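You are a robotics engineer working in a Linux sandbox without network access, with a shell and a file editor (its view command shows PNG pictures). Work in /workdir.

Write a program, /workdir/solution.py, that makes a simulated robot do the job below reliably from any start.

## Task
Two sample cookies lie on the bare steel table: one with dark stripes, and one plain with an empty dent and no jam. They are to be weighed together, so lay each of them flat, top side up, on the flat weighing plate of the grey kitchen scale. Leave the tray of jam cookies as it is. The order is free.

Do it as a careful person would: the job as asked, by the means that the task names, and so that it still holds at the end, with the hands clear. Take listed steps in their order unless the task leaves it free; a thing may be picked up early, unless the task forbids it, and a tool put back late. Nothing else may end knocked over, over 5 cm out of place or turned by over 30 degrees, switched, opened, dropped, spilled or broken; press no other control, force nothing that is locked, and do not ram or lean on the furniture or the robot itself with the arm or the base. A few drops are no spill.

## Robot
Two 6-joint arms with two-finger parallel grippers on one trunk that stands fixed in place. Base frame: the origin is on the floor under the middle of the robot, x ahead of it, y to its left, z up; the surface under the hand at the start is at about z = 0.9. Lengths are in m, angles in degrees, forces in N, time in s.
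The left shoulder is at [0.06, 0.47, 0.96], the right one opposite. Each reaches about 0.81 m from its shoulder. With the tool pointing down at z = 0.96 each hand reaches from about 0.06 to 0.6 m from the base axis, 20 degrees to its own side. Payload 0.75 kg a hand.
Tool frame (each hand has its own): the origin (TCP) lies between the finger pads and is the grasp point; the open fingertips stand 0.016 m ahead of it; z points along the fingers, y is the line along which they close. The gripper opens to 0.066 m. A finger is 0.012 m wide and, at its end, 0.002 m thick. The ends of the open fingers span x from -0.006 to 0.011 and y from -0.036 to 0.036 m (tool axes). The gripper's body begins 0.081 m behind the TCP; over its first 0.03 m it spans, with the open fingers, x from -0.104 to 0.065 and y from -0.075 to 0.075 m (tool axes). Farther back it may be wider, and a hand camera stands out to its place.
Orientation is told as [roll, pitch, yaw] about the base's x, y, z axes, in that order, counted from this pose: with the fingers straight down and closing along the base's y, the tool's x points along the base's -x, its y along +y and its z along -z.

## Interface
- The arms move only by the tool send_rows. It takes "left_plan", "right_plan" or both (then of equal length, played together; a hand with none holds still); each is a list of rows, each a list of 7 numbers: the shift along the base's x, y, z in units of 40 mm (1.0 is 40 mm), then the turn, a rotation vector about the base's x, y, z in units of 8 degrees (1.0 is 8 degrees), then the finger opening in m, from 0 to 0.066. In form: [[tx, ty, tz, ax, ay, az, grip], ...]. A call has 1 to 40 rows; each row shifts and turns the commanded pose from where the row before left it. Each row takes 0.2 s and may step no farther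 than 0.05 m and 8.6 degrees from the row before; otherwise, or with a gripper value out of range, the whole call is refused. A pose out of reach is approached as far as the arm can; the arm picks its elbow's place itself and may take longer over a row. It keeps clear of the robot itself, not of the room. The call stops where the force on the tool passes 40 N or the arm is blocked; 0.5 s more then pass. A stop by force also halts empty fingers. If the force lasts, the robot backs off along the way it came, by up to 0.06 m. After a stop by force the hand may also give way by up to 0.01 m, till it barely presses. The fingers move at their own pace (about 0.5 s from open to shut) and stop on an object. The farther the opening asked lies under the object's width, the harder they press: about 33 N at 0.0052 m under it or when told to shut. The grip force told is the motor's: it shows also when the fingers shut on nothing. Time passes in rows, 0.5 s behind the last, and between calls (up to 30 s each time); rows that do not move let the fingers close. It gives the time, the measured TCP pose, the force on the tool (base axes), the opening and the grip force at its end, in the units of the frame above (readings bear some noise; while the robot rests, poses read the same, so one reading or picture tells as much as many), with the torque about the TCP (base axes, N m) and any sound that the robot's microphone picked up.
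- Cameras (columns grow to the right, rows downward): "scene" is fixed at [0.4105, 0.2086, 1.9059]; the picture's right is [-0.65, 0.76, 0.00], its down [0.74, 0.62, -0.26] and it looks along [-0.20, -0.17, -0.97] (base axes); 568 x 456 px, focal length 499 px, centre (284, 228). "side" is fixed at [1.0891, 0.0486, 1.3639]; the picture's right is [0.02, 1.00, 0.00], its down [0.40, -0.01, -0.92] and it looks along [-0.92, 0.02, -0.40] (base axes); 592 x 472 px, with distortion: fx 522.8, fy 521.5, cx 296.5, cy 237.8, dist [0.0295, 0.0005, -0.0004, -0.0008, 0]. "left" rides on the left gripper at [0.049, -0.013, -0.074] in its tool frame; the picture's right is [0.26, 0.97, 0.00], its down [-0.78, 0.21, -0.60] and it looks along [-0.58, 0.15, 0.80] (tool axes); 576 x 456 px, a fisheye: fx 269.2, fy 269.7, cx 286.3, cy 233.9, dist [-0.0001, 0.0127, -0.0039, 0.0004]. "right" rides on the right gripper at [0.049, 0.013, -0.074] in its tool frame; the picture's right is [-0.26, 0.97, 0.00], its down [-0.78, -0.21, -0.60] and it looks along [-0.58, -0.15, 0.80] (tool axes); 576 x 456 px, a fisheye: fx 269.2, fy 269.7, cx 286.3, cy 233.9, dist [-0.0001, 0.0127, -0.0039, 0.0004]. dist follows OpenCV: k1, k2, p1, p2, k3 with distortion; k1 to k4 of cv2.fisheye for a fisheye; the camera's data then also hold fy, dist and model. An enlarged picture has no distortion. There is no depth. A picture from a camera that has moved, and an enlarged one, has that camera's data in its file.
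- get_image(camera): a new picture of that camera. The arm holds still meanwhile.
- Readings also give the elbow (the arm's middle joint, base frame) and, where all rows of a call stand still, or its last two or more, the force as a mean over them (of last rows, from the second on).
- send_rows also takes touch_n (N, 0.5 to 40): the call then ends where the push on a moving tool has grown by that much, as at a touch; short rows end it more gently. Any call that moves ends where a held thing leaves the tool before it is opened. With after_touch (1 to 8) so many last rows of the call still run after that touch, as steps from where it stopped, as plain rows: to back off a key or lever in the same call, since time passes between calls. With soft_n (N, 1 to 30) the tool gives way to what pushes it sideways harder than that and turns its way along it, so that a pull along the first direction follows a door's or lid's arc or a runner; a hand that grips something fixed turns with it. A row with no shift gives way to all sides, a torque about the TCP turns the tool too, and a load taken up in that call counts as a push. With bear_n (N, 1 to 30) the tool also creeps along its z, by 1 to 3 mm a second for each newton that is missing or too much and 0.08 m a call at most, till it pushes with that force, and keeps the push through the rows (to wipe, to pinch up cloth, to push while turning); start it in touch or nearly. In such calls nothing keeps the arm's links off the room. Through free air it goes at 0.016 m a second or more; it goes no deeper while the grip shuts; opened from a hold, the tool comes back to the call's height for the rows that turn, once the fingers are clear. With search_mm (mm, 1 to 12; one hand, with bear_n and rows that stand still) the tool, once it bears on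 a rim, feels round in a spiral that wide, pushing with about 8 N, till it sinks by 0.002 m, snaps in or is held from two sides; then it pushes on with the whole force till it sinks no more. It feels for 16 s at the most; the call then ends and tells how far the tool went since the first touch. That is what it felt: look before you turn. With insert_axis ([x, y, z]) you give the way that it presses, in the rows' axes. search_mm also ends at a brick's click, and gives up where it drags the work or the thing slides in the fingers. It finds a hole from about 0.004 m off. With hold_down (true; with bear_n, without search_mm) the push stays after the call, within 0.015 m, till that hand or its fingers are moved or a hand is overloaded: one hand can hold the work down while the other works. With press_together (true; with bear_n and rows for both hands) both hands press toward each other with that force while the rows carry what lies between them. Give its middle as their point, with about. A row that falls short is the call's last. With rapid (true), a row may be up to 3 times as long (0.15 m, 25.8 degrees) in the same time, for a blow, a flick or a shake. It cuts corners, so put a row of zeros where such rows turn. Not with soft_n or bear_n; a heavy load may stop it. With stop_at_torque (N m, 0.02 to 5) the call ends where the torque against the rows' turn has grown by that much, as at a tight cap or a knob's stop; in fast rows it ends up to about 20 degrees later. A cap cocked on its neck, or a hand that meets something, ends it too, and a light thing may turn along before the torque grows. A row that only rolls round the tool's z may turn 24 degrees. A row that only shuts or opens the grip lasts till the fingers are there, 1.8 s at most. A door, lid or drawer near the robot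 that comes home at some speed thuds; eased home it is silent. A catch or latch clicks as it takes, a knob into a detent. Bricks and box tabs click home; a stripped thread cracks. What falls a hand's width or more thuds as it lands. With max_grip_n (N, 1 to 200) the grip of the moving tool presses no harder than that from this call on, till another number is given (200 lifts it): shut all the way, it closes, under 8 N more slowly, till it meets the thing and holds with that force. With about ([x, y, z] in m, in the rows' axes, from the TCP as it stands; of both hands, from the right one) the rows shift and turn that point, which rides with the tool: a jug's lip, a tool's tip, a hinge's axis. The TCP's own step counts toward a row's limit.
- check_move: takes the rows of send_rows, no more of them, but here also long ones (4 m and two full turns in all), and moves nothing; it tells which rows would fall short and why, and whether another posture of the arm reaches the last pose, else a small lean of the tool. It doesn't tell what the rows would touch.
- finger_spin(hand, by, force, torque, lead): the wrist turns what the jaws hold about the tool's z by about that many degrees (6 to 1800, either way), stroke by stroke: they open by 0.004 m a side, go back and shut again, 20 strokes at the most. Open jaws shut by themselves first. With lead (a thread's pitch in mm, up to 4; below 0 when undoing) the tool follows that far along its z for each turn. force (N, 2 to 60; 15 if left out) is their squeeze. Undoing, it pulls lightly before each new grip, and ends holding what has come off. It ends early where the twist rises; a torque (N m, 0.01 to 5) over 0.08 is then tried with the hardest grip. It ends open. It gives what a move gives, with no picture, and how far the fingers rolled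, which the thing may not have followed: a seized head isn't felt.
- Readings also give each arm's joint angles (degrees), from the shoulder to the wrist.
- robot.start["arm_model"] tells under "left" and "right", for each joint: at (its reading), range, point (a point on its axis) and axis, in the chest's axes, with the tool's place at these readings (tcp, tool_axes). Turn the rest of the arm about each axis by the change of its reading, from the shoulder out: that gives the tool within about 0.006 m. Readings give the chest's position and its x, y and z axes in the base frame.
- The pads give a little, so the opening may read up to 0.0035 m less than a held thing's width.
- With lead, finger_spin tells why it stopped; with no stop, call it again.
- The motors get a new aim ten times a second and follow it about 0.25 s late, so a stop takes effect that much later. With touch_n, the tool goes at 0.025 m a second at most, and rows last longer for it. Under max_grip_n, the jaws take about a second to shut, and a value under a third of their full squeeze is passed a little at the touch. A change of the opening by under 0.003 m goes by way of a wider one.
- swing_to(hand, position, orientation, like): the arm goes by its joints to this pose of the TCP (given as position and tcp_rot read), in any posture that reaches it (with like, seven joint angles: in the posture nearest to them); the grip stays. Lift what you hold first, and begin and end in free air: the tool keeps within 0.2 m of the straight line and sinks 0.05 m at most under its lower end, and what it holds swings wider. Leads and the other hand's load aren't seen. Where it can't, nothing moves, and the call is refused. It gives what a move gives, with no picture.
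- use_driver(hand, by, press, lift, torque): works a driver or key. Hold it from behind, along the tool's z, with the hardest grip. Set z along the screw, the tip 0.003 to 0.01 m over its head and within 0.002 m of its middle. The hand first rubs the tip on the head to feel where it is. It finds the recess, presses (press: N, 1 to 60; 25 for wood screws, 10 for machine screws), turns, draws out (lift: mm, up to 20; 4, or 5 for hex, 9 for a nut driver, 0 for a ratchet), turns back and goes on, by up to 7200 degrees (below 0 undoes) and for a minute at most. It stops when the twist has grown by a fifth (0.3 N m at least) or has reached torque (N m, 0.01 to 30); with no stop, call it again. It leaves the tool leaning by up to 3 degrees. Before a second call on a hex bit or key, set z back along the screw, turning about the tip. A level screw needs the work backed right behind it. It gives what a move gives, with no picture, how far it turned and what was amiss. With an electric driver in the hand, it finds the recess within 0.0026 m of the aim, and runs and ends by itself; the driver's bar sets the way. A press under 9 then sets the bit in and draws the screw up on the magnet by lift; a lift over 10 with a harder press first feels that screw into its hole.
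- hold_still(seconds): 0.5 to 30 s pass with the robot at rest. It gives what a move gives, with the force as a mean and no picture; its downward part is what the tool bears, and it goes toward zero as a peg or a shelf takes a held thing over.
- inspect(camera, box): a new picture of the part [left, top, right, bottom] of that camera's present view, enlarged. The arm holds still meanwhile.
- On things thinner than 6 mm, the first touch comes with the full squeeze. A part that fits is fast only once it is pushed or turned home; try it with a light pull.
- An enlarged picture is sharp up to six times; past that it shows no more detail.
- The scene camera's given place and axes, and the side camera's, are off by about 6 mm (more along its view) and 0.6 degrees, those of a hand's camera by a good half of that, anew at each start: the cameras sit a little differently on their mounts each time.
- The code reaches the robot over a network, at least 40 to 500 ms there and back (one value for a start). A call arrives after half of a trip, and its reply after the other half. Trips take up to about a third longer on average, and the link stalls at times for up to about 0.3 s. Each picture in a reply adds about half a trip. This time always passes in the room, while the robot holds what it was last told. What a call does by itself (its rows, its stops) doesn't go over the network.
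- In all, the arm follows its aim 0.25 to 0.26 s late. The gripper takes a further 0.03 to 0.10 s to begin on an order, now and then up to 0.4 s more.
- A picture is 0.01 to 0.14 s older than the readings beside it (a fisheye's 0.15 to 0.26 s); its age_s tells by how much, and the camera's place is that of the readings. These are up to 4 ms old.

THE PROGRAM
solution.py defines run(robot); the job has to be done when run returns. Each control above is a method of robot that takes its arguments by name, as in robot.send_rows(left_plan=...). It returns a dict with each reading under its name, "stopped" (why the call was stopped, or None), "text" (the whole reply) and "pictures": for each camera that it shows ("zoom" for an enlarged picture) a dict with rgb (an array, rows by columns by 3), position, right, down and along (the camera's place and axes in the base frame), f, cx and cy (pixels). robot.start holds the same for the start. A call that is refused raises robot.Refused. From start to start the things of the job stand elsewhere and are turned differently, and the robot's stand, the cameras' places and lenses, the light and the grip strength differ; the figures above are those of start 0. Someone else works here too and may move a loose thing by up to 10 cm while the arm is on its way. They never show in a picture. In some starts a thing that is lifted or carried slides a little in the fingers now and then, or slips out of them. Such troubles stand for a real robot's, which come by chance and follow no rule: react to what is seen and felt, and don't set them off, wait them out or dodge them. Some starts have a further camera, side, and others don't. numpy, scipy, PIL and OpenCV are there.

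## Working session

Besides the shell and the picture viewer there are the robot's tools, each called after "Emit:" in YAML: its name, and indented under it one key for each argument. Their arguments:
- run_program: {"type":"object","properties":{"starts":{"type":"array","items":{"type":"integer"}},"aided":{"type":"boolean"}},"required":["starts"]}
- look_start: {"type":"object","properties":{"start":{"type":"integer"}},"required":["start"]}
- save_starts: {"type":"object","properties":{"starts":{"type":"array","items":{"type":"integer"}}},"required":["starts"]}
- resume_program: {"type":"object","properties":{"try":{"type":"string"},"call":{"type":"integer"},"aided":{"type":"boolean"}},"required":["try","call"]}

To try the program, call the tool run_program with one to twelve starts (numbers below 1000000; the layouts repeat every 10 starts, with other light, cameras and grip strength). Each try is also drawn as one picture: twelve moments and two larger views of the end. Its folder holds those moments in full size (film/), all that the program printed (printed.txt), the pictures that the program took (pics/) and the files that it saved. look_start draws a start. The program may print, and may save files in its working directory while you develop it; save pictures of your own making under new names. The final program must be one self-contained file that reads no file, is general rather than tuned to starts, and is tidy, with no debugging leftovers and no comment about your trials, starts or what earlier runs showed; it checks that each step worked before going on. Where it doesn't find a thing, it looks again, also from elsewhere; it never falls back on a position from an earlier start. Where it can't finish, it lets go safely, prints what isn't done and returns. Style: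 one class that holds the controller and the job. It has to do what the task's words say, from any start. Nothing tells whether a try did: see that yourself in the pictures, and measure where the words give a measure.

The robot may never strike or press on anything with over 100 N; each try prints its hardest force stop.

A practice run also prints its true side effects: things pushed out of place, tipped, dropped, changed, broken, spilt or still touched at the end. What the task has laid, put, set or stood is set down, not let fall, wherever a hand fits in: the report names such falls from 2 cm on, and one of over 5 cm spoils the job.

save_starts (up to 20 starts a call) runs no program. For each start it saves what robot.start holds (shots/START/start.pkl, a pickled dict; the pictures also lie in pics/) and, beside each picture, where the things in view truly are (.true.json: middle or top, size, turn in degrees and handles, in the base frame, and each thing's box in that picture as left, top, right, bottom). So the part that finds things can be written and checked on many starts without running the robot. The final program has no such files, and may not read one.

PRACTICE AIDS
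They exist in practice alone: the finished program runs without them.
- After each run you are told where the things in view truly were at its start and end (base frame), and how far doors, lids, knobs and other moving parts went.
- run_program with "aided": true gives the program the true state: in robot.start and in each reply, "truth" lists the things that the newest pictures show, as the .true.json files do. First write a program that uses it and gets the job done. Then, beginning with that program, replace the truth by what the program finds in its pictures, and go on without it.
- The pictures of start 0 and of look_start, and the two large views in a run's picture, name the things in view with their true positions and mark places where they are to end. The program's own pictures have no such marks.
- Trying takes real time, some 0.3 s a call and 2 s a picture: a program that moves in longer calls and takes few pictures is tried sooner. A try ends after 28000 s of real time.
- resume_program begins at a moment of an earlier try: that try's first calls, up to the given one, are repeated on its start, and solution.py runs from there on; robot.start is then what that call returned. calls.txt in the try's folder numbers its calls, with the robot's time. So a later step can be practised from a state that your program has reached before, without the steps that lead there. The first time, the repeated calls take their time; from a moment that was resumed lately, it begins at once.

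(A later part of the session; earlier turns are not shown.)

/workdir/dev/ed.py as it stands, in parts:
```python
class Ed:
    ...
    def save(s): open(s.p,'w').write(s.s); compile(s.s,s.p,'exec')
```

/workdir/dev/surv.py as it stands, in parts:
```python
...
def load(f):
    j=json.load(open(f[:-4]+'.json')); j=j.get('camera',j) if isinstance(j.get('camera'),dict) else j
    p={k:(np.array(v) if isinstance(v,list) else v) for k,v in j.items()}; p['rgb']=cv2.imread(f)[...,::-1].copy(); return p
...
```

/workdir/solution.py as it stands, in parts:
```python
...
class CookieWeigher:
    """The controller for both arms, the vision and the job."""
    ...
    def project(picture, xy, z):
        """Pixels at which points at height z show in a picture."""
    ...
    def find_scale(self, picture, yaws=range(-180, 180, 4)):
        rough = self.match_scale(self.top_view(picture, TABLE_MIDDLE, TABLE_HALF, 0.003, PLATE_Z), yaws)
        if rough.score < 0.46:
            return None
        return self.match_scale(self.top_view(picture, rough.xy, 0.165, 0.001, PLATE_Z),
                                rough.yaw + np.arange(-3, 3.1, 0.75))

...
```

```bash
cd /workdir && wc -l solution.py && cat solution.py | head -420
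```

```text
738 solution.py
"""Lay the striped and the plain sample cookie on the plate of the kitchen scale.

A cookie is a little wider than the open gripper, so it is held by its rim just behind its
middle: the levelled fingertips glide over the table until the cookie sits between them,
and then close. Hand positions are those of the point between the fingertips.
"""
from collections import namedtuple
from itertools import permutations, product

import cv2
import numpy as np
from scipy import ndimage
from scipy.spatial.transform import Rotation

HANDS = ("left", "right")
KINDS = ("striped", "plain")
CAMERA_AXES = ("right", "down", "along")

TABLE_Z = 0.9
TABLE_MIDDLE, TABLE_HALF = np.array([0.46, 0.0]), np.array([0.28, 0.66])
COOKIE_RADIUS, COOKIE_HEIGHT, RIM_HEIGHT = 0.036, 0.020, 0.008

# The scale in its own frame: origin at the plate's middle, x away from the display.
SCALE_HEIGHT = 0.018
PLATE_Z, PLATE_HALF = TABLE_Z + SCALE_HEIGHT, np.array([0.070, 0.073])
BODY_MIDDLE, BODY_HALF, BODY_CORNER = np.array([-0.018, 0.0]), np.array([0.110, 0.085]), 0.02
DISPLAY_MIDDLE, DISPLAY_HALF = np.array([-0.104, 0.0]), np.array([0.012, 0.030])
BUTTON_MIDDLE, BUTTON_RADIUS = np.array([-0.104, -0.055]), 0.009
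SLOT = np.array([0.027, 0.030])

TOOL_DOWN = np.diag([-1.0, 1.0, -1.0])
TIP = np.array([0.0025, 0.0, 0.016])
FINGER_CORNER = np.array([0.007, 0.0335])
LEANS = range(-8, 31, 2)
ARM_LENGTH, HAND_LENGTH = 0.606, 0.216
OPEN, SHUT = 0.066, 0.055
GENTLE_N, FIRM_N = 5, 19
GRIP_OFFSET = 0.014
ROUNDS = 16
# Where a hand searches from: distance from its shoulder and angle toward the robot's middle.
OUTLOOKS = ((0.33, 50), (0.26, 15), (0.37, 30), (0.38, 5), (0.48, 15), (0.48, 40))

Cookie = namedtuple("Cookie", "kind xy score")
Scale = namedtuple("Scale", "xy yaw score")
View = namedtuple("View", "rgb valid grid pitch")
Approach = namedtuple("Approach", "hand heading lean travel opening")
Grip = namedtuple("Grip", "hand lean roll table_z trail to_scene")


class CookieWeigher:
    """The controller for both arms, the vision and the job."""

    def __init__(self, robot):
        self.robot = robot
        self.reading = robot.start
        self.aim = {hand: self.pose(hand) for hand in HANDS}
        self.opening = dict.fromkeys(HANDS, OPEN)
        self.shoulder = {hand: np.array(robot.start["arm_model"][hand]["point"][0][:2])
                         for hand in HANDS}
        self.mount_error = {hand: np.zeros(3) for hand in HANDS}
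        self.scale = None
        self.cookies = {}
        self.jam = []
        self.out_of_scene = set()
        self.failures = []

    # ---------------------------------------------------------------- geometry

    @staticmethod
    def turn(degrees):
        """The planar rotation; its columns point ahead and to the left."""
        c, s = np.cos(np.radians(degrees)), np.sin(np.radians(degrees))
        return np.array([[c, -s], [s, c]])

    @staticmethod
    def box_distance(points, middle, half, corner=0.0):
        """Signed distance to a rectangle with rounded corners, negative inside."""
        q = np.abs(points - middle) - half + corner
        return np.linalg.norm(np.maximum(q, 0), axis=-1) + np.minimum(q.max(axis=-1), 0) - corner

    @staticmethod
    def disc_distance(points, middle, radius):
        return np.linalg.norm(points - middle, axis=-1) - radius

    @staticmethod
    def lattice(half, pitch):
        """Points on a regular grid around zero; rows go along x, columns along y."""
        nx, ny = np.ceil(np.broadcast_to(half, 2) / pitch).astype(int)
        return np.dstack(np.mgrid[-nx:nx + 1, -ny:ny + 1]) * pitch

    @staticmethod
    def attitude(heading, lean, roll=0.0):
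        """Tool axes with the fingers leaning ahead by `lean` and rolled about the heading."""
        return Rotation.from_euler("yxz", [-lean, roll, heading], degrees=True).as_matrix() @ TOOL_DOWN

    def polar(self, hand, xy):
        """Distance and bearing of a place from a hand's shoulder."""
        dx, dy = (xy[..., :2] - self.shoulder[hand]).T
        return np.hypot(dx, dy), np.degrees(np.arctan2(dy, dx))

    def from_polar(self, hand, distance, bearing):
        return self.shoulder[hand] + distance * self.turn(bearing)[:, 0]

    def wrist_distance(self, hand, xy, axes):
        return self.polar(hand, xy - HAND_LENGTH * axes[:2, 2])[0]

    def spare_reach(self, hand, xy, heading, lean):
        """How much farther than to a place the arm can stretch and still work well."""
        axes = self.attitude(heading, lean)
        rise = TABLE_Z + 0.055 - HAND_LENGTH * axes[2, 2] - self.reading["chest position"][2]
        return ARM_LENGTH - np.hypot(self.wrist_distance(hand, xy, axes) + 0.018, rise)

    def lean_to_reach(self, hand, xy, heading):
        """The least lean, which grips best, at which a hand reaches a place; else infinity."""
        return next((lean for lean in LEANS if self.spare_reach(hand, xy, heading, lean) > 0), np.inf)

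    def in_scale_frame(self, xy):
        return (xy - self.scale.xy) @ self.turn(self.scale.yaw)

    def scale_distance(self, xy):
        return self.box_distance(self.in_scale_frame(xy), BODY_MIDDLE, BODY_HALF)

    def support_height(self, xy):
        """Height above the table of what lies under a place."""
        return SCALE_HEIGHT if self.scale_distance(xy) < -0.003 else 0.0

    def leans_on_scale(self, cookie):
        return not self.support_height(cookie.xy) and self.scale_distance(cookie.xy) < COOKIE_RADIUS - 0.003

    def plate_margin(self, xy):
        """How far the rim of a cookie at xy stays inside the weighing plate."""
        return -self.box_distance(self.in_scale_frame(xy), 0, PLATE_HALF) - COOKIE_RADIUS

    def clearance(self, points, cookie):
        """Distance from each point to whatever stands around a cookie."""
        gaps = [self.disc_distance(points, other.xy, COOKIE_RADIUS)
                for other in self.cookies.values() if other is not cookie]
        gaps += [self.disc_distance(points, xy, 2 * COOKIE_RADIUS) for xy in self.jam]
        gaps.append(self.disc_distance(self.in_scale_frame(points), BUTTON_MIDDLE, 2 * BUTTON_RADIUS))
        if not self.support_height(cookie.xy):
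            gaps.append(self.scale_distance(points))
        return np.min(gaps, axis=0)

    # ------------------------------------------------------------------ vision

    @staticmethod
    def project(picture, xy, z):
        """Pixels at which points at height z show in a picture."""
        points = np.concatenate([xy, np.full_like(xy[..., :1], z)], axis=-1)
        seen = (points - picture["position"]) @ np.array([picture[axis] for axis in CAMERA_AXES]).T
        radius = np.linalg.norm(seen[..., :2], axis=-1) + 1e-12
        terms = picture.get("dist", ())
        if picture.get("model") == "fisheye":
            ideal = np.arctan2(radius, seen[..., 2])
        else:
            ideal, terms = radius / np.maximum(seen[..., 2], 1e-3), terms[:2]
        bent = ideal * (1 + sum(k * ideal ** (2 * i + 2) for i, k in enumerate(terms)))
        focal = [picture["f"], picture.get("fy", picture["f"])]
        return seen[..., :2] * (bent / radius)[..., None] * focal + [picture["cx"], picture["cy"]]

    @staticmethod
    def swivel(picture, rotation, pivot):
        """The same picture with its camera turned about a point."""
        turned = {axis: rotation @ picture[axis] for axis in CAMERA_AXES}
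        return {**picture, **turned, "position": pivot + rotation @ (picture["position"] - pivot)}

    def top_view(self, picture, middle, half, pitch, z):
        """A picture redrawn as a map of the level plane at height z."""
        grid = middle + self.lattice(half, pitch)
        pixels = (self.project(picture, grid, z) - 0.5).clip(-9, 9999).astype(np.float32)
        rows, columns = picture["rgb"].shape[:2]
        valid = np.all((pixels >= 0) & (pixels <= [columns - 1, rows - 1]), axis=-1)
        rgb = cv2.remap(np.asarray(picture["rgb"], np.float32), pixels, None, cv2.INTER_LINEAR,
                        borderMode=cv2.BORDER_REPLICATE)
        return View(rgb, valid, grid, pitch)

    @staticmethod
    def edges(view, colour, blur, faint):
        """Complex gradients of a mix of the log colours, of length 1 where well over `faint`."""
        smooth = cv2.GaussianBlur(np.log(view.rgb + 15) @ colour, (0, 0), blur / view.pitch)
        slope = np.dstack(np.gradient(smooth, view.pitch)) @ [1, 1j]
        return slope * view.valid / np.hypot(np.abs(slope), faint)

    @staticmethod
    def outline_fit(view, edges, distance, width, either_way=False):
        """For each place, how well the edges follow a shape given by its signed distance."""
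        band = np.exp(-0.5 * (distance / width) ** 2)
        normals = np.dstack(np.gradient(distance, view.pitch)) @ [1, 1j]
        if either_way:
            edges, normals = edges ** 2, normals ** 2
        kernel = normals * band / band.sum()
        return sum(cv2.filter2D(np.float32(part(edges)), -1, np.float32(part(kernel)),
                                borderType=cv2.BORDER_CONSTANT) for part in (np.real, np.imag))

    @staticmethod
    def best_place(view, scores):
        return view.grid.reshape(-1, 2)[scores.argmax()]

    @staticmethod
    def cookie_kind(view, xy):
        """Tells the cookies apart by what is dark on top: nothing, a thick blob or thin lines."""
        radius = np.linalg.norm(view.grid - xy, axis=-1)
        if not view.valid[radius < 0.022].all():
            return None
        top, green = (radius < 0.028) & view.valid, view.rgb[..., 1]
        dark = top & (green < 0.58 * np.percentile(green[top], 85))
        if dark[top].mean() < 0.06:
            return "plain"
        if ndimage.distance_transform_edt(dark, view.pitch).max() > 0.0085:
            return "jam"
        spread = min(dark[radius < 0.012].mean(), dark[top & (radius > 0.02)].mean())
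        return "striped" if spread > 0.12 else None

    def cookies_in(self, view, least):
        """All discs of a cookie's size that are yellower than their ground, the clearest first."""
        rim = self.disc_distance(self.lattice(COOKIE_RADIUS + 0.006, view.pitch), 0, COOKIE_RADIUS)
        yellow = self.outline_fit(view, self.edges(view, [0.5, 0.5, -1], 0.002, 12), -rim, 0.0015)
        shade = self.outline_fit(view, self.edges(view, [0, 1, 0], 0.002, 12), rim, 0.0015, True)
        # Glare bleaches the colour, and then the brightness has to help.
        scores = np.maximum(yellow, np.minimum((yellow + shade) / 2, 2 * yellow))
        peaks = (scores > least) & (scores == ndimage.maximum_filter(scores, int(0.06 / view.pitch)))
        found = [Cookie(self.cookie_kind(view, xy), xy, score)
                 for xy, score in zip(view.grid[peaks], scores[peaks])]
        return sorted(found, key=lambda cookie: -cookie.score)

    def find_cookie(self, picture, kind, near, z, least):
        """The cookie of one kind close to where it is expected, or None."""
        view = self.top_view(picture, near, 0.085, 0.001, z)
        return next((cookie for cookie in self.cookies_in(view, least)
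                     if cookie.kind == kind and np.linalg.norm(cookie.xy - near) < 0.045), None)

    def match_scale(self, view, yaws, outline_only=False):
        """The best fit of the scale's outline, green display and dark button."""
        shade = self.edges(view, [0, 1, 0], 0.7 * view.pitch, 8)
        green = self.edges(view, [-0.5, 1, -0.5], 0.7 * view.pitch, 8)
        fits = []
        for yaw in yaws:
            local = self.lattice(0.16, view.pitch) @ self.turn(yaw)
            marks = [(shade, self.box_distance(local, BODY_MIDDLE, BODY_HALF, BODY_CORNER), True)]
            if not outline_only:
                marks += [(green, -self.box_distance(local, DISPLAY_MIDDLE, DISPLAY_HALF), False),
                          (shade, self.disc_distance(local, BUTTON_MIDDLE, BUTTON_RADIUS), False)]
            scores = np.prod([self.outline_fit(view, edges, distance, view.pitch, either_way).clip(0)
                              for edges, distance, either_way in marks], axis=0) ** (1 / len(marks))
            fits.append(Scale(self.best_place(view, scores), float(yaw), scores.max()))
        return max(fits, key=lambda fit: fit.score)

    def find_scale(self, picture, yaws=range(-180, 180, 4)):
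        rough = self.match_scale(self.top_view(picture, TABLE_MIDDLE, TABLE_HALF, 0.003, PLATE_Z), yaws)
        if rough.score < 0.46:
            return None
        return self.match_scale(self.top_view(picture, rough.xy, 0.165, 0.001, PLATE_Z),
                                rough.yaw + np.arange(-3, 3.1, 0.75))

    def still_stands(self, scale):
        """Whether the scale's outline is where it was, for when a cookie hides display or button."""
        view = self.top_view(self.picture("scene"), scale.xy, 0.165, 0.002, PLATE_Z)
        fit = self.match_scale(view, [scale.yaw], outline_only=True)
        return fit.score > 0.35 and np.linalg.norm(fit.xy - scale.xy) < 0.006

    def picture(self, camera, box=None):
        """A new picture, or a part of it enlarged, with a hand camera's place corrected."""
        if box is None:
            picture = self.robot.get_image(camera=camera)["pictures"][camera]
        else:
            picture = self.robot.inspect(camera=camera, box=box)["pictures"]["zoom"]
        shift = self.pose(camera)[1] @ self.mount_error[camera] if camera in HANDS else np.zeros(3)
        return {**picture, "position": picture["position"] - shift}

    def close_up(self, camera, wide, xy, half, z):
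        """An enlarged picture around a place, which `wide` shows from the same viewpoint."""
        pixels = self.project(wide, xy + self.lattice(half, half).reshape(-1, 2), z)
        size = wide["rgb"].shape[1::-1]
        low, high = pixels.min(axis=0).clip(0, size), pixels.max(axis=0).clip(0, size)
        return self.picture(camera, [int(v) for v in (*low, *high)] if (high - low).min() > 16 else None)

    def calibrate(self, hand, picture):
        """Measures how a hand's camera sits on its mount from where it sees the open fingertips."""
        tip, axes = self.pose(hand)
        in_tool_axes = self.swivel(picture, axes.T, tip)
        x, y = np.moveaxis(self.lattice(0.008, 0.0004), -1, 0)
        errors = []
        for side in (-1, 1):
            corner = tip[:2] + FINGER_CORNER * [1, side]
            view = self.top_view(in_tool_axes, corner, 0.02, 0.0004, tip[2])
            wedge = np.maximum(-side * y, 0.85 * x + 0.53 * side * y)
            scores = self.outline_fit(view, self.edges(view, [0, 1, 0], 0.0005, 200), wedge, 0.0004)
            errors.append(self.best_place(view, scores) - corner)
        if np.all(np.abs(errors[0] - errors[1]) < [0.002, 0.011]):
            self.mount_error[hand] = self.mount_error[hand] + [*np.mean(errors, axis=0), 0]

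    def take_in(self, camera):
        """Adds what a camera sees from steeply above to what is known."""
        picture = self.picture(camera)
        self.scale = self.scale or self.find_scale(picture)
        *foot, height = picture["position"] - np.array([0, 0, TABLE_Z])
        view = self.top_view(picture, TABLE_MIDDLE, TABLE_HALF, 0.002, PLATE_Z)
        found = [cookie for cookie in self.cookies_in(view, 0.5) if np.linalg.norm(cookie.xy - foot) < height]
        # To a hand's camera, a finger in front of any cookie looks like jam.
        self.jam += [cookie.xy for cookie in found if cookie.kind == "jam" and camera not in HANDS]
        for rough in found:
            on_tray = any(np.linalg.norm(rough.xy - xy) < 0.06 for xy in self.jam)
            if rough.kind in KINDS and rough.kind not in self.cookies and not on_tray:
                z = TABLE_Z + RIM_HEIGHT + (self.support_height(rough.xy) if self.scale else 0)
                self.cookies[rough.kind] = self.find_cookie(picture, rough.kind, rough.xy, z, 0.4) or rough

    def all_found(self):
        return self.scale is not None and len(self.cookies) == len(KINDS)

    def look_out(self, hand):
        """Searches its half of the table with a hand's camera."""
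        for distance, inward in OUTLOOKS:
            if not self.all_found():
                heading = -inward * np.sign(self.shoulder[hand][1])
                outlook = self.from_polar(hand, distance, heading)
                self.move(hand, [*outlook, TABLE_Z + 0.18], self.attitude(heading, 0))
                self.take_in(hand)

    def survey(self):
        """Finds the scale and the cookies afresh; what the scene camera misses, the hands look for."""
        former_scale = self.scale
        self.scale, self.cookies, self.jam = None, {}, []
        for _ in range(2):
            if not self.all_found():
                self.take_in("scene")
        if former_scale and not self.scale and self.still_stands(former_scale):
            self.scale = former_scale
        self.out_of_scene = set(KINDS) - set(self.cookies)
        for hand in HANDS:
            if not self.all_found():
                self.attempt(hand, self.look_out, hand)

    # ------------------------------------------------------------------ motion

    def pose(self, hand):
        """Measured place of the fingertips and the tool's axes."""
        turned = Rotation.from_euler("xyz", self.reading[f"{hand}_tcp_rot"], degrees=True)
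        axes = turned.as_matrix() @ TOOL_DOWN
        return self.reading[f"{hand}_position"] + axes @ TIP, axes

    def tip(self, hand):
        return self.pose(hand)[0]

    def lag(self, hand):
        """How far joint friction keeps the fingertips from their aim."""
        return self.tip(hand) - self.aim[hand][0]

    def row(self, hand, shift=(0, 0, 0), spin=(0, 0, 0)):
        return np.r_[np.divide(shift, 0.04), np.divide(spin, 8), self.opening[hand]].tolist()

    def send(self, hand, rows, **options):
        self.reading = self.robot.send_rows(**{f"{hand}_plan": rows}, **options)
        if self.reading["stopped"]:
            self.aim[hand] = self.pose(hand)
            raise RuntimeError(self.reading["stopped"])

    def spin_to(self, hand, axes):
        return Rotation.from_matrix(axes @ self.aim[hand][1].T).as_rotvec(degrees=True)

    def move(self, hand, goal, axes=None, step=0.03):
        """Aims the fingertips at a goal, going there on an arc around the shoulder."""
        start, start_axes = self.aim[hand]
        goal, axes = np.array(goal, float), start_axes if axes is None else axes
        spin = self.spin_to(hand, axes)
        ends = np.array([[*self.polar(hand, point), point[2]] for point in (start, goal)])
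        length = np.linalg.norm((ends[1] - ends[0]) * [1, np.radians(ends[:, 0].max()), 1])
        count = int(np.clip(np.ceil(max(length / step, np.linalg.norm(spin) / 7)), 1, 40))
        path = []
        for share in np.linspace(0, 1, count + 1):
            distance, bearing, z = ends[0] + share * (ends[1] - ends[0])
            to_tip = Rotation.from_rotvec(share * spin, degrees=True).apply(start_axes @ TIP)
            path.append([*self.from_polar(hand, distance, bearing), z] - to_tip)
        self.send(hand, [self.row(hand, shift, spin / count) for shift in np.diff(path, axis=0)])
        self.aim[hand] = goal, axes
        if np.linalg.norm(self.lag(hand)) > 0.04:
            self.aim[hand] = self.pose(hand)
            raise RuntimeError(f"the {hand} hand fell short of its goal")

    def creep(self, hand, goal, step=0.005):
        """Goes on to a goal the way the hand came, aiming beyond it by the present lag."""
        self.move(hand, goal - self.lag(hand), step=step)

    def press(self, hand, force, axes):
        """Turns the hand about its fingertips while they bear down lightly."""
        tip, before = self.aim[hand]
        rows = [self.row(hand, (before - axes) @ TIP, self.spin_to(hand, axes))] + [self.row(hand)] * 5
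        self.send(hand, rows, bear_n=force, insert_axis=[0, 0, -1])
        self.aim[hand] = np.r_[tip[:2], self.tip(hand)[2] - 0.01], axes

    def lift(self, hand, z):
        """Raises the aim till the fingertips have followed to a height."""
        for _ in range(5):
            if self.tip(hand)[2] < z - 0.003:
                self.move(hand, [*self.aim[hand][0][:2], z + 0.004 - self.lag(hand)[2]], step=0.01)

    def lower(self, hand, xy, floor):
        """Steps down over xy till the hand sinks no more, which is expected at `floor`."""
        heights = [np.inf] * 3 + [self.tip(hand)[2]]
        while heights[-1] > floor - 0.005 and self.lag(hand)[2] < 0.022:
            high = heights[-1] > floor + 0.004
            sunk = heights[-4 if high else -3] - heights[-1]
            if sunk < 0.0015 and self.reading[f"{hand}_ft_force"][2] > 10:
                return
            sideways = high * (0.6 * (xy - self.tip(hand)[:2])).clip(-0.003, 0.003)
            self.move(hand, self.aim[hand][0] + [*sideways, -0.002])
            heights.append(self.tip(hand)[2])

    def back_off(self, hand, back, up):
        """Moves the hand up and away from where its fingers lean."""
        tip, axes = self.aim[hand]
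        self.move(hand, tip + back * np.cross([0, 0, 1], axes[:, 1]) + [0, 0, up], step=0.01)

    def set_fingers(self, hand, opening, force=200):
        self.opening[hand] = opening
        self.send(hand, [self.row(hand)] * 3, max_grip_n=float(force))

    def held_width(self, hand):
        """The width of what the fingers press on, or zero."""
        width = self.reading[f"{hand}_width"]
        return width if width > SHUT - 0.002 and self.reading[f"{hand}_gripper_force"] > 2.5 else 0.0
```

```bash
cd /workdir && sed -n 420,740p solution.py
```

```text
        return width if width > SHUT - 0.002 and self.reading[f"{hand}_gripper_force"] > 2.5 else 0.0

    def check_hold(self, hand):
        if not self.held_width(hand):
            raise RuntimeError("the cookie slipped out of the fingers")

    def park(self, hand):
        """Lifts the empty hand and folds the arm over the robot's own deck."""
        self.opening[hand] = OPEN
        if self.tip(hand)[2] < TABLE_Z + 0.055:
            self.back_off(hand, 0.012, 0.04)
        distance, bearing = self.polar(hand, self.tip(hand))
        if self.tip(hand)[2] < TABLE_Z + 0.09:
            self.move(hand, [*self.from_polar(hand, distance - 0.04, bearing), TABLE_Z + 0.12])
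        heading = -70 * np.sign(self.shoulder[hand][1])
        self.move(hand, [*self.from_polar(hand, 0.27, heading), TABLE_Z + 0.14], self.attitude(heading, 5))
        if np.linalg.norm(self.lag(hand)) > 0.007:
            self.aim[hand] = self.pose(hand)

    # ------------------------------------------------------------------ taking

    def free_travel(self, cookie, heading):
        """How far past a cookie's middle the fingertips can glide without bumping or dropping it."""
        ahead, left = self.turn(heading).T
        along = np.arange(-0.08, 0.043, 0.002)
        tips = cookie.xy + np.outer(along, ahead)
        pushed = cookie.xy + np.outer(np.maximum(along + GRIP_OFFSET, 0), ahead)
        gaps = self.clearance(pushed, cookie)
        blocked = gaps < min(gaps[0], COOKIE_RADIUS + 0.004) - 0.005
        if self.support_height(cookie.xy):
            blocked |= self.scale_distance(pushed) > max(self.scale_distance(cookie.xy) + 0.003, -0.022)
        for side in (-0.036, 0.036):
            blocked |= self.clearance(tips + side * left, cookie) < 0.007
        return along[blocked.argmax() if blocked.any() else -1]

    def choose_approach(self, cookie, slot):
        """The hand and the heading that leave room and need little lean or swerve; or None."""
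        failed = [approach for xy, approach in self.failures if np.linalg.norm(xy - cookie.xy) < 0.01]
        # A tilted cookie is narrower, and would jam in fully open fingers once it lies flat.
        tilted = self.leans_on_scale(cookie)
        choices = []
        for hand, swerve in product(HANDS, range(-90, 91, 5)):
            distance, bearing = self.polar(hand, cookie.xy)
            heading = bearing + swerve
            ahead, left = self.turn(heading).T
            lean = max(self.lean_to_reach(hand, cookie.xy + 0.004 * ahead, heading),
                       self.lean_to_reach(hand, slot, self.polar(hand, slot)[1]) - 20)
            travel = self.free_travel(cookie, heading)
            if lean == np.inf or travel < -0.02:
                continue
            travel = min(travel, 0.01 + self.spare_reach(hand, cookie.xy, heading, lean))
            askew = tilted * np.ptp(self.scale_distance(cookie.xy + np.outer([-0.015, 0.015], left)))
            repeats = sum(each.hand == hand and abs(each.heading - heading) < 15 for each in failed)
            cost = askew + 2e-4 * abs(swerve) + 7e-4 * lean + 0.05 * distance + 0.005 * repeats
            choices.append((min(travel, 0) + min(travel, 0.02) / 3 - cost,
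                            Approach(hand, heading, lean, travel, OPEN - 0.003 * tilted)))
        return max(choices)[1] if choices else None

    def bare_spot(self, approach, cookie):
        """Offset from a cookie to a place where both fingertips come down on bare table."""
        hand, heading, lean = approach[:3]
        frame = self.turn(heading)
        offsets = self.lattice(0.2, 0.01).reshape(-1, 2)
        spots = cookie.xy + offsets @ frame.T
        fingers = spots[:, None] + np.outer([-1, 1], FINGER_CORNER[1] * frame[:, 1])
        gaps = np.min([self.clearance(fingers, cookie), self.scale_distance(fingers),
                       self.disc_distance(fingers, cookie.xy, COOKIE_RADIUS)], axis=0)
        # The table is only known to reach, and to be free, as far as the things that stand on it.
        front = min(cookie.xy[0] - 0.02, self.scale.xy[0] - 0.11)
        back = max(cookie.xy[0] + 0.02, self.scale.xy[0] + 0.07)
        room = np.min([gaps - 0.022, fingers[..., 0] - front, back - fingers[..., 0]], axis=(0, 2))
        room = np.minimum(room, self.spare_reach(hand, spots, heading, lean) - 0.01)
        merit = 20 * np.minimum(room, 0) - np.linalg.norm(offsets - [-0.04, 0], axis=1)
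        return frame @ offsets[merit.argmax()]

    def sight(self, hand, kind, near, z):
        """Where the hand's own camera has a cookie whose rim is at height z."""
        wide = self.picture(hand)
        found = (self.find_cookie(wide, kind, near, z, 0.5)
                 or self.find_cookie(self.close_up(hand, wide, near, 0.06, z), kind, near, z, 0.25)
                 or self.find_cookie(wide, kind, near, z, 0.25))
        if not found:
            raise RuntimeError(f"the {kind} cookie is not under the hand")
        return found.xy

    def cookie_below(self, hand, picture):
        """Whether a picture from the hand shows a cookie under either fingertip."""
        tip, axes = self.pose(hand)
        fingers = tip[:2] + np.outer([-1, 1], FINGER_CORNER[1] * axes[:2, 1])
        view = self.top_view(picture, tip[:2], 0.12, 0.002, TABLE_Z + RIM_HEIGHT)
        return any(self.disc_distance(fingers, cookie.xy, COOKIE_RADIUS).min() < 0.004
                   for cookie in self.cookies_in(view, 0.4))

    def level(self, approach, spot):
        """Touches the table and rolls the hand till both fingertips bear: (roll, table height)."""
        hand, heading, lean = approach[:3]
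        self.move(hand, [*spot, TABLE_Z + 0.065], step=0.02)
        picture = self.picture(hand)
        self.calibrate(hand, picture)
        if self.cookie_below(hand, picture):
            raise RuntimeError("the table under the fingers is not bare")
        self.move(hand, [*spot, TABLE_Z + 0.005], step=0.01)
        roll = 0.0
        for force, step in ((5, 0), (9, 4), (9, 2), (9, 1), (9, 0.5)):
            self.press(hand, force, self.attitude(heading, lean, roll))
            if abs(self.tip(hand)[2] - TABLE_Z) > 0.014:
                raise RuntimeError("the table was not felt where it should be")
            torque = self.reading[f"{hand}_ft_torque"][:2] @ self.turn(heading)[:, 0]
            roll += step * np.clip(torque / 0.35, -1, 1)
        table_z = self.tip(hand)[2]
        self.move(hand, [*spot, table_z + 0.065], self.attitude(heading, lean, roll), step=0.02)
        return roll, table_z

    def grasp(self, approach, place, floor):
        """Glides just over the floor and grips the cookie; if it sits too far out, follows it."""
        hand, heading, lean, travel, opening = approach
        ahead = self.turn(heading)[:, 0]
        # Leaning fingers meet the rim higher up, where it slopes and a hard squeeze pops it out.
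        skim = floor + np.interp(lean, [0, 12], [0.002, 0.0005])
        squeeze = np.interp(lean, [4, 14], [FIRM_N, FIRM_N - 5])
        sag = np.clip(-self.lag(hand)[2], -0.002, 0.01)
        self.opening[hand] = opening
        for along, height, step in ((-0.075, 0.045, 0.02), (-0.07, 0.008, 0.01), (-0.052, 0.005, 0.008)):
            self.move(hand, [*(place + along * ahead), floor + height + sag], step=step)
        for along, height in ((-0.048, 0.002), (-0.038, 0.001), (-0.027, 0)):
            self.creep(hand, [*(place + along * ahead), skim + height])
        stops = np.unique(np.minimum([-0.002, 0.012, 0.026, 0.04], travel))
        for along in stops:
            self.opening[hand] = opening
            self.creep(hand, [*(place + along * ahead), skim], step=0.0025)
            self.set_fingers(hand, SHUT, GENTLE_N)
            wanted = opening - 0.0035 if along < stops[-1] else SHUT
            if self.held_width(hand) > wanted:
                self.set_fingers(hand, SHUT - 0.004, squeeze)
                if self.held_width(hand) > wanted - 0.002:
                    return
            self.release(hand)
        raise RuntimeError("the fingers closed without the cookie")

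    def take(self, approach, cookie):
        """Levels the hand beside a cookie, sights it from close by and grips it."""
        hand, heading, lean = approach[:3]
        ahead, left = self.turn(heading).T
        support = self.support_height(cookie.xy)
        rim = support + RIM_HEIGHT + self.leans_on_scale(cookie) * SCALE_HEIGHT / 2
        self.move(hand, [*(cookie.xy - 0.025 * ahead), TABLE_Z + 0.08], self.attitude(heading, lean))
        place = self.sight(hand, cookie.kind, cookie.xy, TABLE_Z + rim)
        roll, table_z = self.level(approach, place + self.bare_spot(approach, cookie))
        self.move(hand, [*(place - 0.012 * ahead), table_z + rim + 0.032], step=0.02)
        place = self.sight(hand, cookie.kind, place, table_z + rim)
        place = place - np.radians(roll) * (self.tip(hand)[2] - table_z - rim) * left
        self.grasp(approach, place, table_z + support)
        lag = self.lag(hand)
        trail = np.r_[lag[:2] @ self.turn(self.polar(hand, place)[1]), lag[2]]
        to_scene = np.zeros(2) if cookie.kind in self.out_of_scene else cookie.xy - place
        if -0.003 < self.scale_distance(cookie.xy) - COOKIE_RADIUS < 0.015:
            # Lifted while it touches the side of the scale, the cookie would tip in the fingers.
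            self.back_off(hand, 0.014, 0.015)
        return Grip(hand, lean, roll, table_z, trail, to_scene)

    # ------------------------------------------------------------------ laying

    def ground_height(self, cookie, xy):
        """Height of the highest thing under or close to a cookie that is carried at xy."""
        heights = [self.support_height(other.xy) + COOKIE_HEIGHT for other in self.cookies.values()
                   if other is not cookie and np.linalg.norm(other.xy - xy) < 2 * COOKIE_RADIUS]
        return max([SCALE_HEIGHT * (self.scale_distance(xy) < COOKIE_RADIUS + 0.02), *heights])

    def carry(self, grip, cookie, goal, heading, lean):
        """Takes the held cookie to a place in short legs, low over what it passes; gives the height."""
        hand = grip.hand
        start, start_axes = self.aim[hand][0][:2], self.aim[hand][1]
        spin = self.spin_to(hand, self.attitude(heading, lean, grip.roll))
        to_cookie = grip.to_scene + GRIP_OFFSET * self.turn(heading)[:, 0]
        length = max(np.linalg.norm(goal - start), 0.04)
        for share in [*np.arange(0.01, length - 0.01, 0.05) / length, 1]:
            last, last_axes = self.aim[hand][0][:2], self.aim[hand][1]
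            xy = start + share * (goal - start)
            axes = Rotation.from_rotvec(share * spin, degrees=True).as_matrix() @ start_axes
            ground = max(self.ground_height(cookie, point + to_cookie) for point in np.linspace(last, xy, 5))
            dip = (COOKIE_RADIUS - GRIP_OFFSET) * np.radians(share * (lean - grip.lean))
            z = grip.table_z + ground + dip + 0.012
            self.lift(hand, z)
            # Friction holds the hand lower while the arm folds than while it stretches.
            folding = self.wrist_distance(hand, xy, axes) < self.wrist_distance(hand, last, last_axes)
            self.move(hand, [*xy, z - grip.trail[2] + 0.017 * folding], axes, step=0.013)
            self.check_hold(hand)
        return z

    def release(self, hand):
        """Opens the fingers; from a light grip that is nearly fully open, by way of a firmer one."""
        self.set_fingers(hand, OPEN)
        for force in (FIRM_N + 5, 200):
            if self.held_width(hand):
                self.set_fingers(hand, SHUT, force)
                self.set_fingers(hand, OPEN)

    def lay(self, grip, cookie, slot):
        """Brings the held cookie to its place, sets it down and lets go."""
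        hand, heading = grip.hand, self.polar(grip.hand, slot)[1]
        frame, lean = self.turn(heading), max(grip.lean, self.lean_to_reach(hand, slot, heading))
        if lean == np.inf:
            raise RuntimeError("the scale is out of reach")
        goal = slot - grip.to_scene - frame @ [GRIP_OFFSET, 0]
        z = self.carry(grip, cookie, goal - frame @ [0.02, 0], heading, lean)
        seen = self.find_scale(self.picture("scene"), self.scale.yaw + np.arange(-40, 41, 4))
        if seen and np.linalg.norm(seen.xy - self.scale.xy) > 0.008:
            slot = seen.xy + self.turn(seen.yaw) @ self.in_scale_frame(slot)
            self.scale = seen
            self.lay(grip, cookie, slot)
            return
        # The narrower the grip has become, the farther the cookie stands out of the fingers.
        goal -= frame[:, 0] * min(2 * (OPEN - self.held_width(hand)), 0.01)
        self.move(hand, [*(goal - frame @ grip.trail[:2]), z - grip.trail[2] - 0.004], step=0.005)
        self.check_hold(hand)
        heel = FINGER_CORNER[0] * np.radians(abs(lean) - abs(grip.lean))
        self.lower(hand, goal, grip.table_z + self.support_height(slot) + heel + 0.001)
        self.release(hand)
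        self.back_off(hand, 0.009, 0.02)
        self.back_off(hand, 0.006, 0.045)

    def transfer(self, approach, cookie, slot):
        self.lay(self.take(approach, cookie), cookie, slot)

    # --------------------------------------------------------------------- job

    def unfinished(self):
        """The kinds of cookie that are not seen lying on the plate, clear of the other."""
        laid = [cookie for cookie in self.cookies.values()
                if self.scale and self.plate_margin(cookie.xy) > -0.002]
        if len(laid) == 2 and np.linalg.norm(laid[0].xy - laid[1].xy) < 2 * COOKIE_RADIUS - 0.005:
            laid = [max(laid, key=lambda cookie: cookie.xy[0])]
        return [kind for kind in KINDS if kind not in [cookie.kind for cookie in laid]]

    def options(self):
        """The moves (cookie, place) that bring the job on, the best first."""
        waiting = [self.cookies[kind] for kind in self.unfinished() if kind in self.cookies]
        if not (waiting and self.scale):
            return
        for cookie in waiting:
            # Only from within the scene camera's view can a cookie be laid exactly.
            way, gap = self.scale.xy - cookie.xy, self.scale_distance(cookie.xy)
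            if cookie.kind in self.out_of_scene and gap > 0.14:
                yield cookie, cookie.xy + way * (gap - 0.11) / np.linalg.norm(way)
        frame = self.turn(self.scale.yaw)
        for laid in set(self.cookies) - set(self.unfinished()):
            places = self.scale.xy + self.lattice(0.04, 0.001).reshape(-1, 2) @ frame.T
            gaps = self.disc_distance(places, self.cookies[laid].xy, 2 * COOKIE_RADIUS)
            room = np.minimum(self.plate_margin(places), gaps + 0.002)
            if room.max() > 0.002:
                yield waiting[0], places[room.argmax()]
                return

        def effort(choice):
            """The two share a diagonal of the plate, and the second need not pass over the first."""
            (first, *others), corner = choice
            hands = [min(HANDS, key=lambda hand: self.polar(hand, each.xy)[0]) for each in (first, *others)]
            reach, _ = self.polar(hands[0], self.scale.xy + corner)
            later_reach, bearing = self.polar(hands[-1], self.scale.xy - corner)
            crowding = sum(max(0.08 - np.linalg.norm(self.scale.xy + corner - each.xy), 0) for each in others)
            return (max(reach, later_reach) - corner @ self.turn(bearing)[:, 0]
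                    + 50 * crowding - 20 * self.support_height(first.xy))

        corners = [frame @ (SLOT * signs) for signs in product((-1, 1), repeat=2)]
        for (first, *_), corner in sorted(product(permutations(self.cookies.values()), corners), key=effort):
            if np.linalg.norm(self.scale.xy + corner - first.xy) > 0.006:
                yield first, self.scale.xy + corner

    def advance(self):
        """Tries the best move that a hand can make; false if none is left."""
        for cookie, slot in self.options():
            approach = self.choose_approach(cookie, slot)
            if approach:
                if not self.attempt(approach.hand, self.transfer, approach, cookie, slot):
                    self.failures.append((cookie.xy, approach))
                return True
        return False

    def attempt(self, hand, action, *details):
        """Runs one action of a hand, which ends parked in any case; true if all went well."""
        try:
            action(*details)
            return True
        except (RuntimeError, self.robot.Refused) as trouble:
            print(f"The {hand} hand starts over: {trouble}")
            return False
        finally:
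            self.withdraw(hand)

    def withdraw(self, hand):
        """Sets down whatever the hand still holds, lets go and parks it."""
        for _ in range(3):
            try:
                if self.held_width(hand):
                    self.lower(hand, self.tip(hand)[:2], TABLE_Z - 0.005)
                    self.release(hand)
                self.park(hand)
                return
            except (RuntimeError, self.robot.Refused) as trouble:
                print(f"Withdrawing the {hand} hand: {trouble}")

    def run(self):
        for hand in HANDS:
            self.calibrate(hand, self.robot.start["pictures"][hand])
        for hand in HANDS:
            self.withdraw(hand)
        self.survey()
        for _ in range(ROUNDS):
            if not self.advance():
                break
            self.survey()
        for kind in self.unfinished():
            print(f"Not done: the {kind} cookie is not seen lying on the weighing plate.")
        if not self.unfinished():
            print("Both sample cookies lie on the weighing plate.")


def run(robot):
    CookieWeigher(robot).run()
```

```bash
cd /workdir && for d in runs/036_start*; do cmp $d/solution.py solution.py; done; cat > /tmp/mont.py <<'E'
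import glob, json, sys, numpy as np, cv2
from PIL import Image, ImageDraw
sys.path.insert(0,'/workdir')
import solution as S
W=S.CookieWeigher.__new__(S.CookieWeigher)
tiles=[]
for d in sorted(glob.glob('runs/036_start*')):
    p=sorted(glob.glob(d+'/pics/*scene.png'))[-1]
    pic={k:(np.array(v) if isinstance(v,list) else v) for k,v in json.load(open(p[:-3]+'json')).items()}
    pic['rgb']=np.array(Image.open(p).convert('RGB'))
    sc=W.find_scale(pic)
    c=W.project(pic,sc.xy[None],S.PLATE_Z)[0]
    im=Image.fromarray(pic['rgb']).crop((int(c[0]-75),int(c[1]-75),int(c[0]+75),int(c[1]+75))).resize((360,360),Image.LANCZOS)
    ImageDraw.Draw(im).text((4,4),d[9:],fill=(255,0,0))
    tiles.append(np.array(im))
Image.fromarray(np.vstack([np.hstack(tiles[:5]),np.hstack(tiles[5:])])).save('dev/end036.png')
E
python3 /tmp/mont.py; tail -n 3 runs/036_start*/printed.txt
```

```text
==> runs/036_start108598/printed.txt <==
The right hand starts over: the plain cookie is not under the hand
Both sample cookies lie on the weighing plate.

==> runs/036_start20410/printed.txt <==
The left hand starts over: the striped cookie is not under the hand
The left hand starts over: stopped in row 2 (left hand): the held thing left the tool; the commanded pose is now the measured one
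Both sample cookies lie on the weighing plate.

==> runs/036_start219609/printed.txt <==
Both sample cookies lie on the weighing plate.

==> runs/036_start31721/printed.txt <==
Both sample cookies lie on the weighing plate.

==> runs/036_start42832/printed.txt <==
The left hand starts over: the table under the fingers is not bare
Both sample cookies lie on the weighing plate.

==> runs/036_start53943/printed.txt <==
Both sample cookies lie on the weighing plate.

==> runs/036_start64154/printed.txt <==
The left hand starts over: the striped cookie is not under the hand
Both sample cookies lie on the weighing plate.

==> runs/036_start75265/printed.txt <==
Both sample cookies lie on the weighing plate.

==> runs/036_start86376/printed.txt <==
The left hand starts over: stopped in row 2 (left hand): the held thing left the tool; the commanded pose is now the measured one
The left hand starts over: the cookie slipped out of the fingers
Both sample cookies lie on the weighing plate.

==> runs/036_start97487/printed.txt <==
The right hand starts over: the cookie slipped out of the fingers
The right hand starts over: stopped in row 4 (right hand): the held thing left the tool; the commanded pose is now the measured one
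Both sample cookies lie on the weighing plate.
```

View /workdir/dev/end036.png

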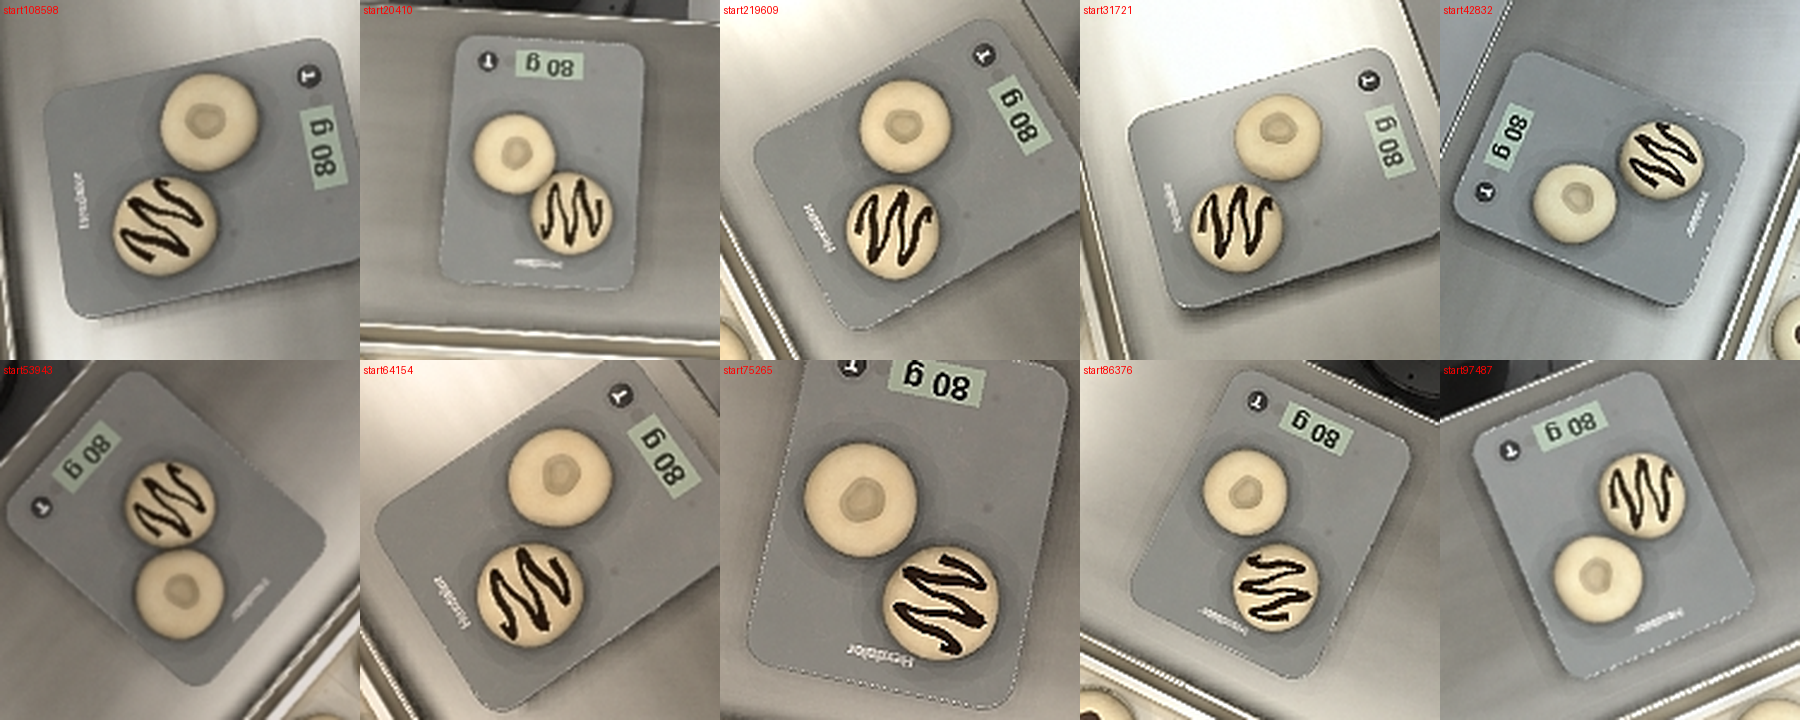

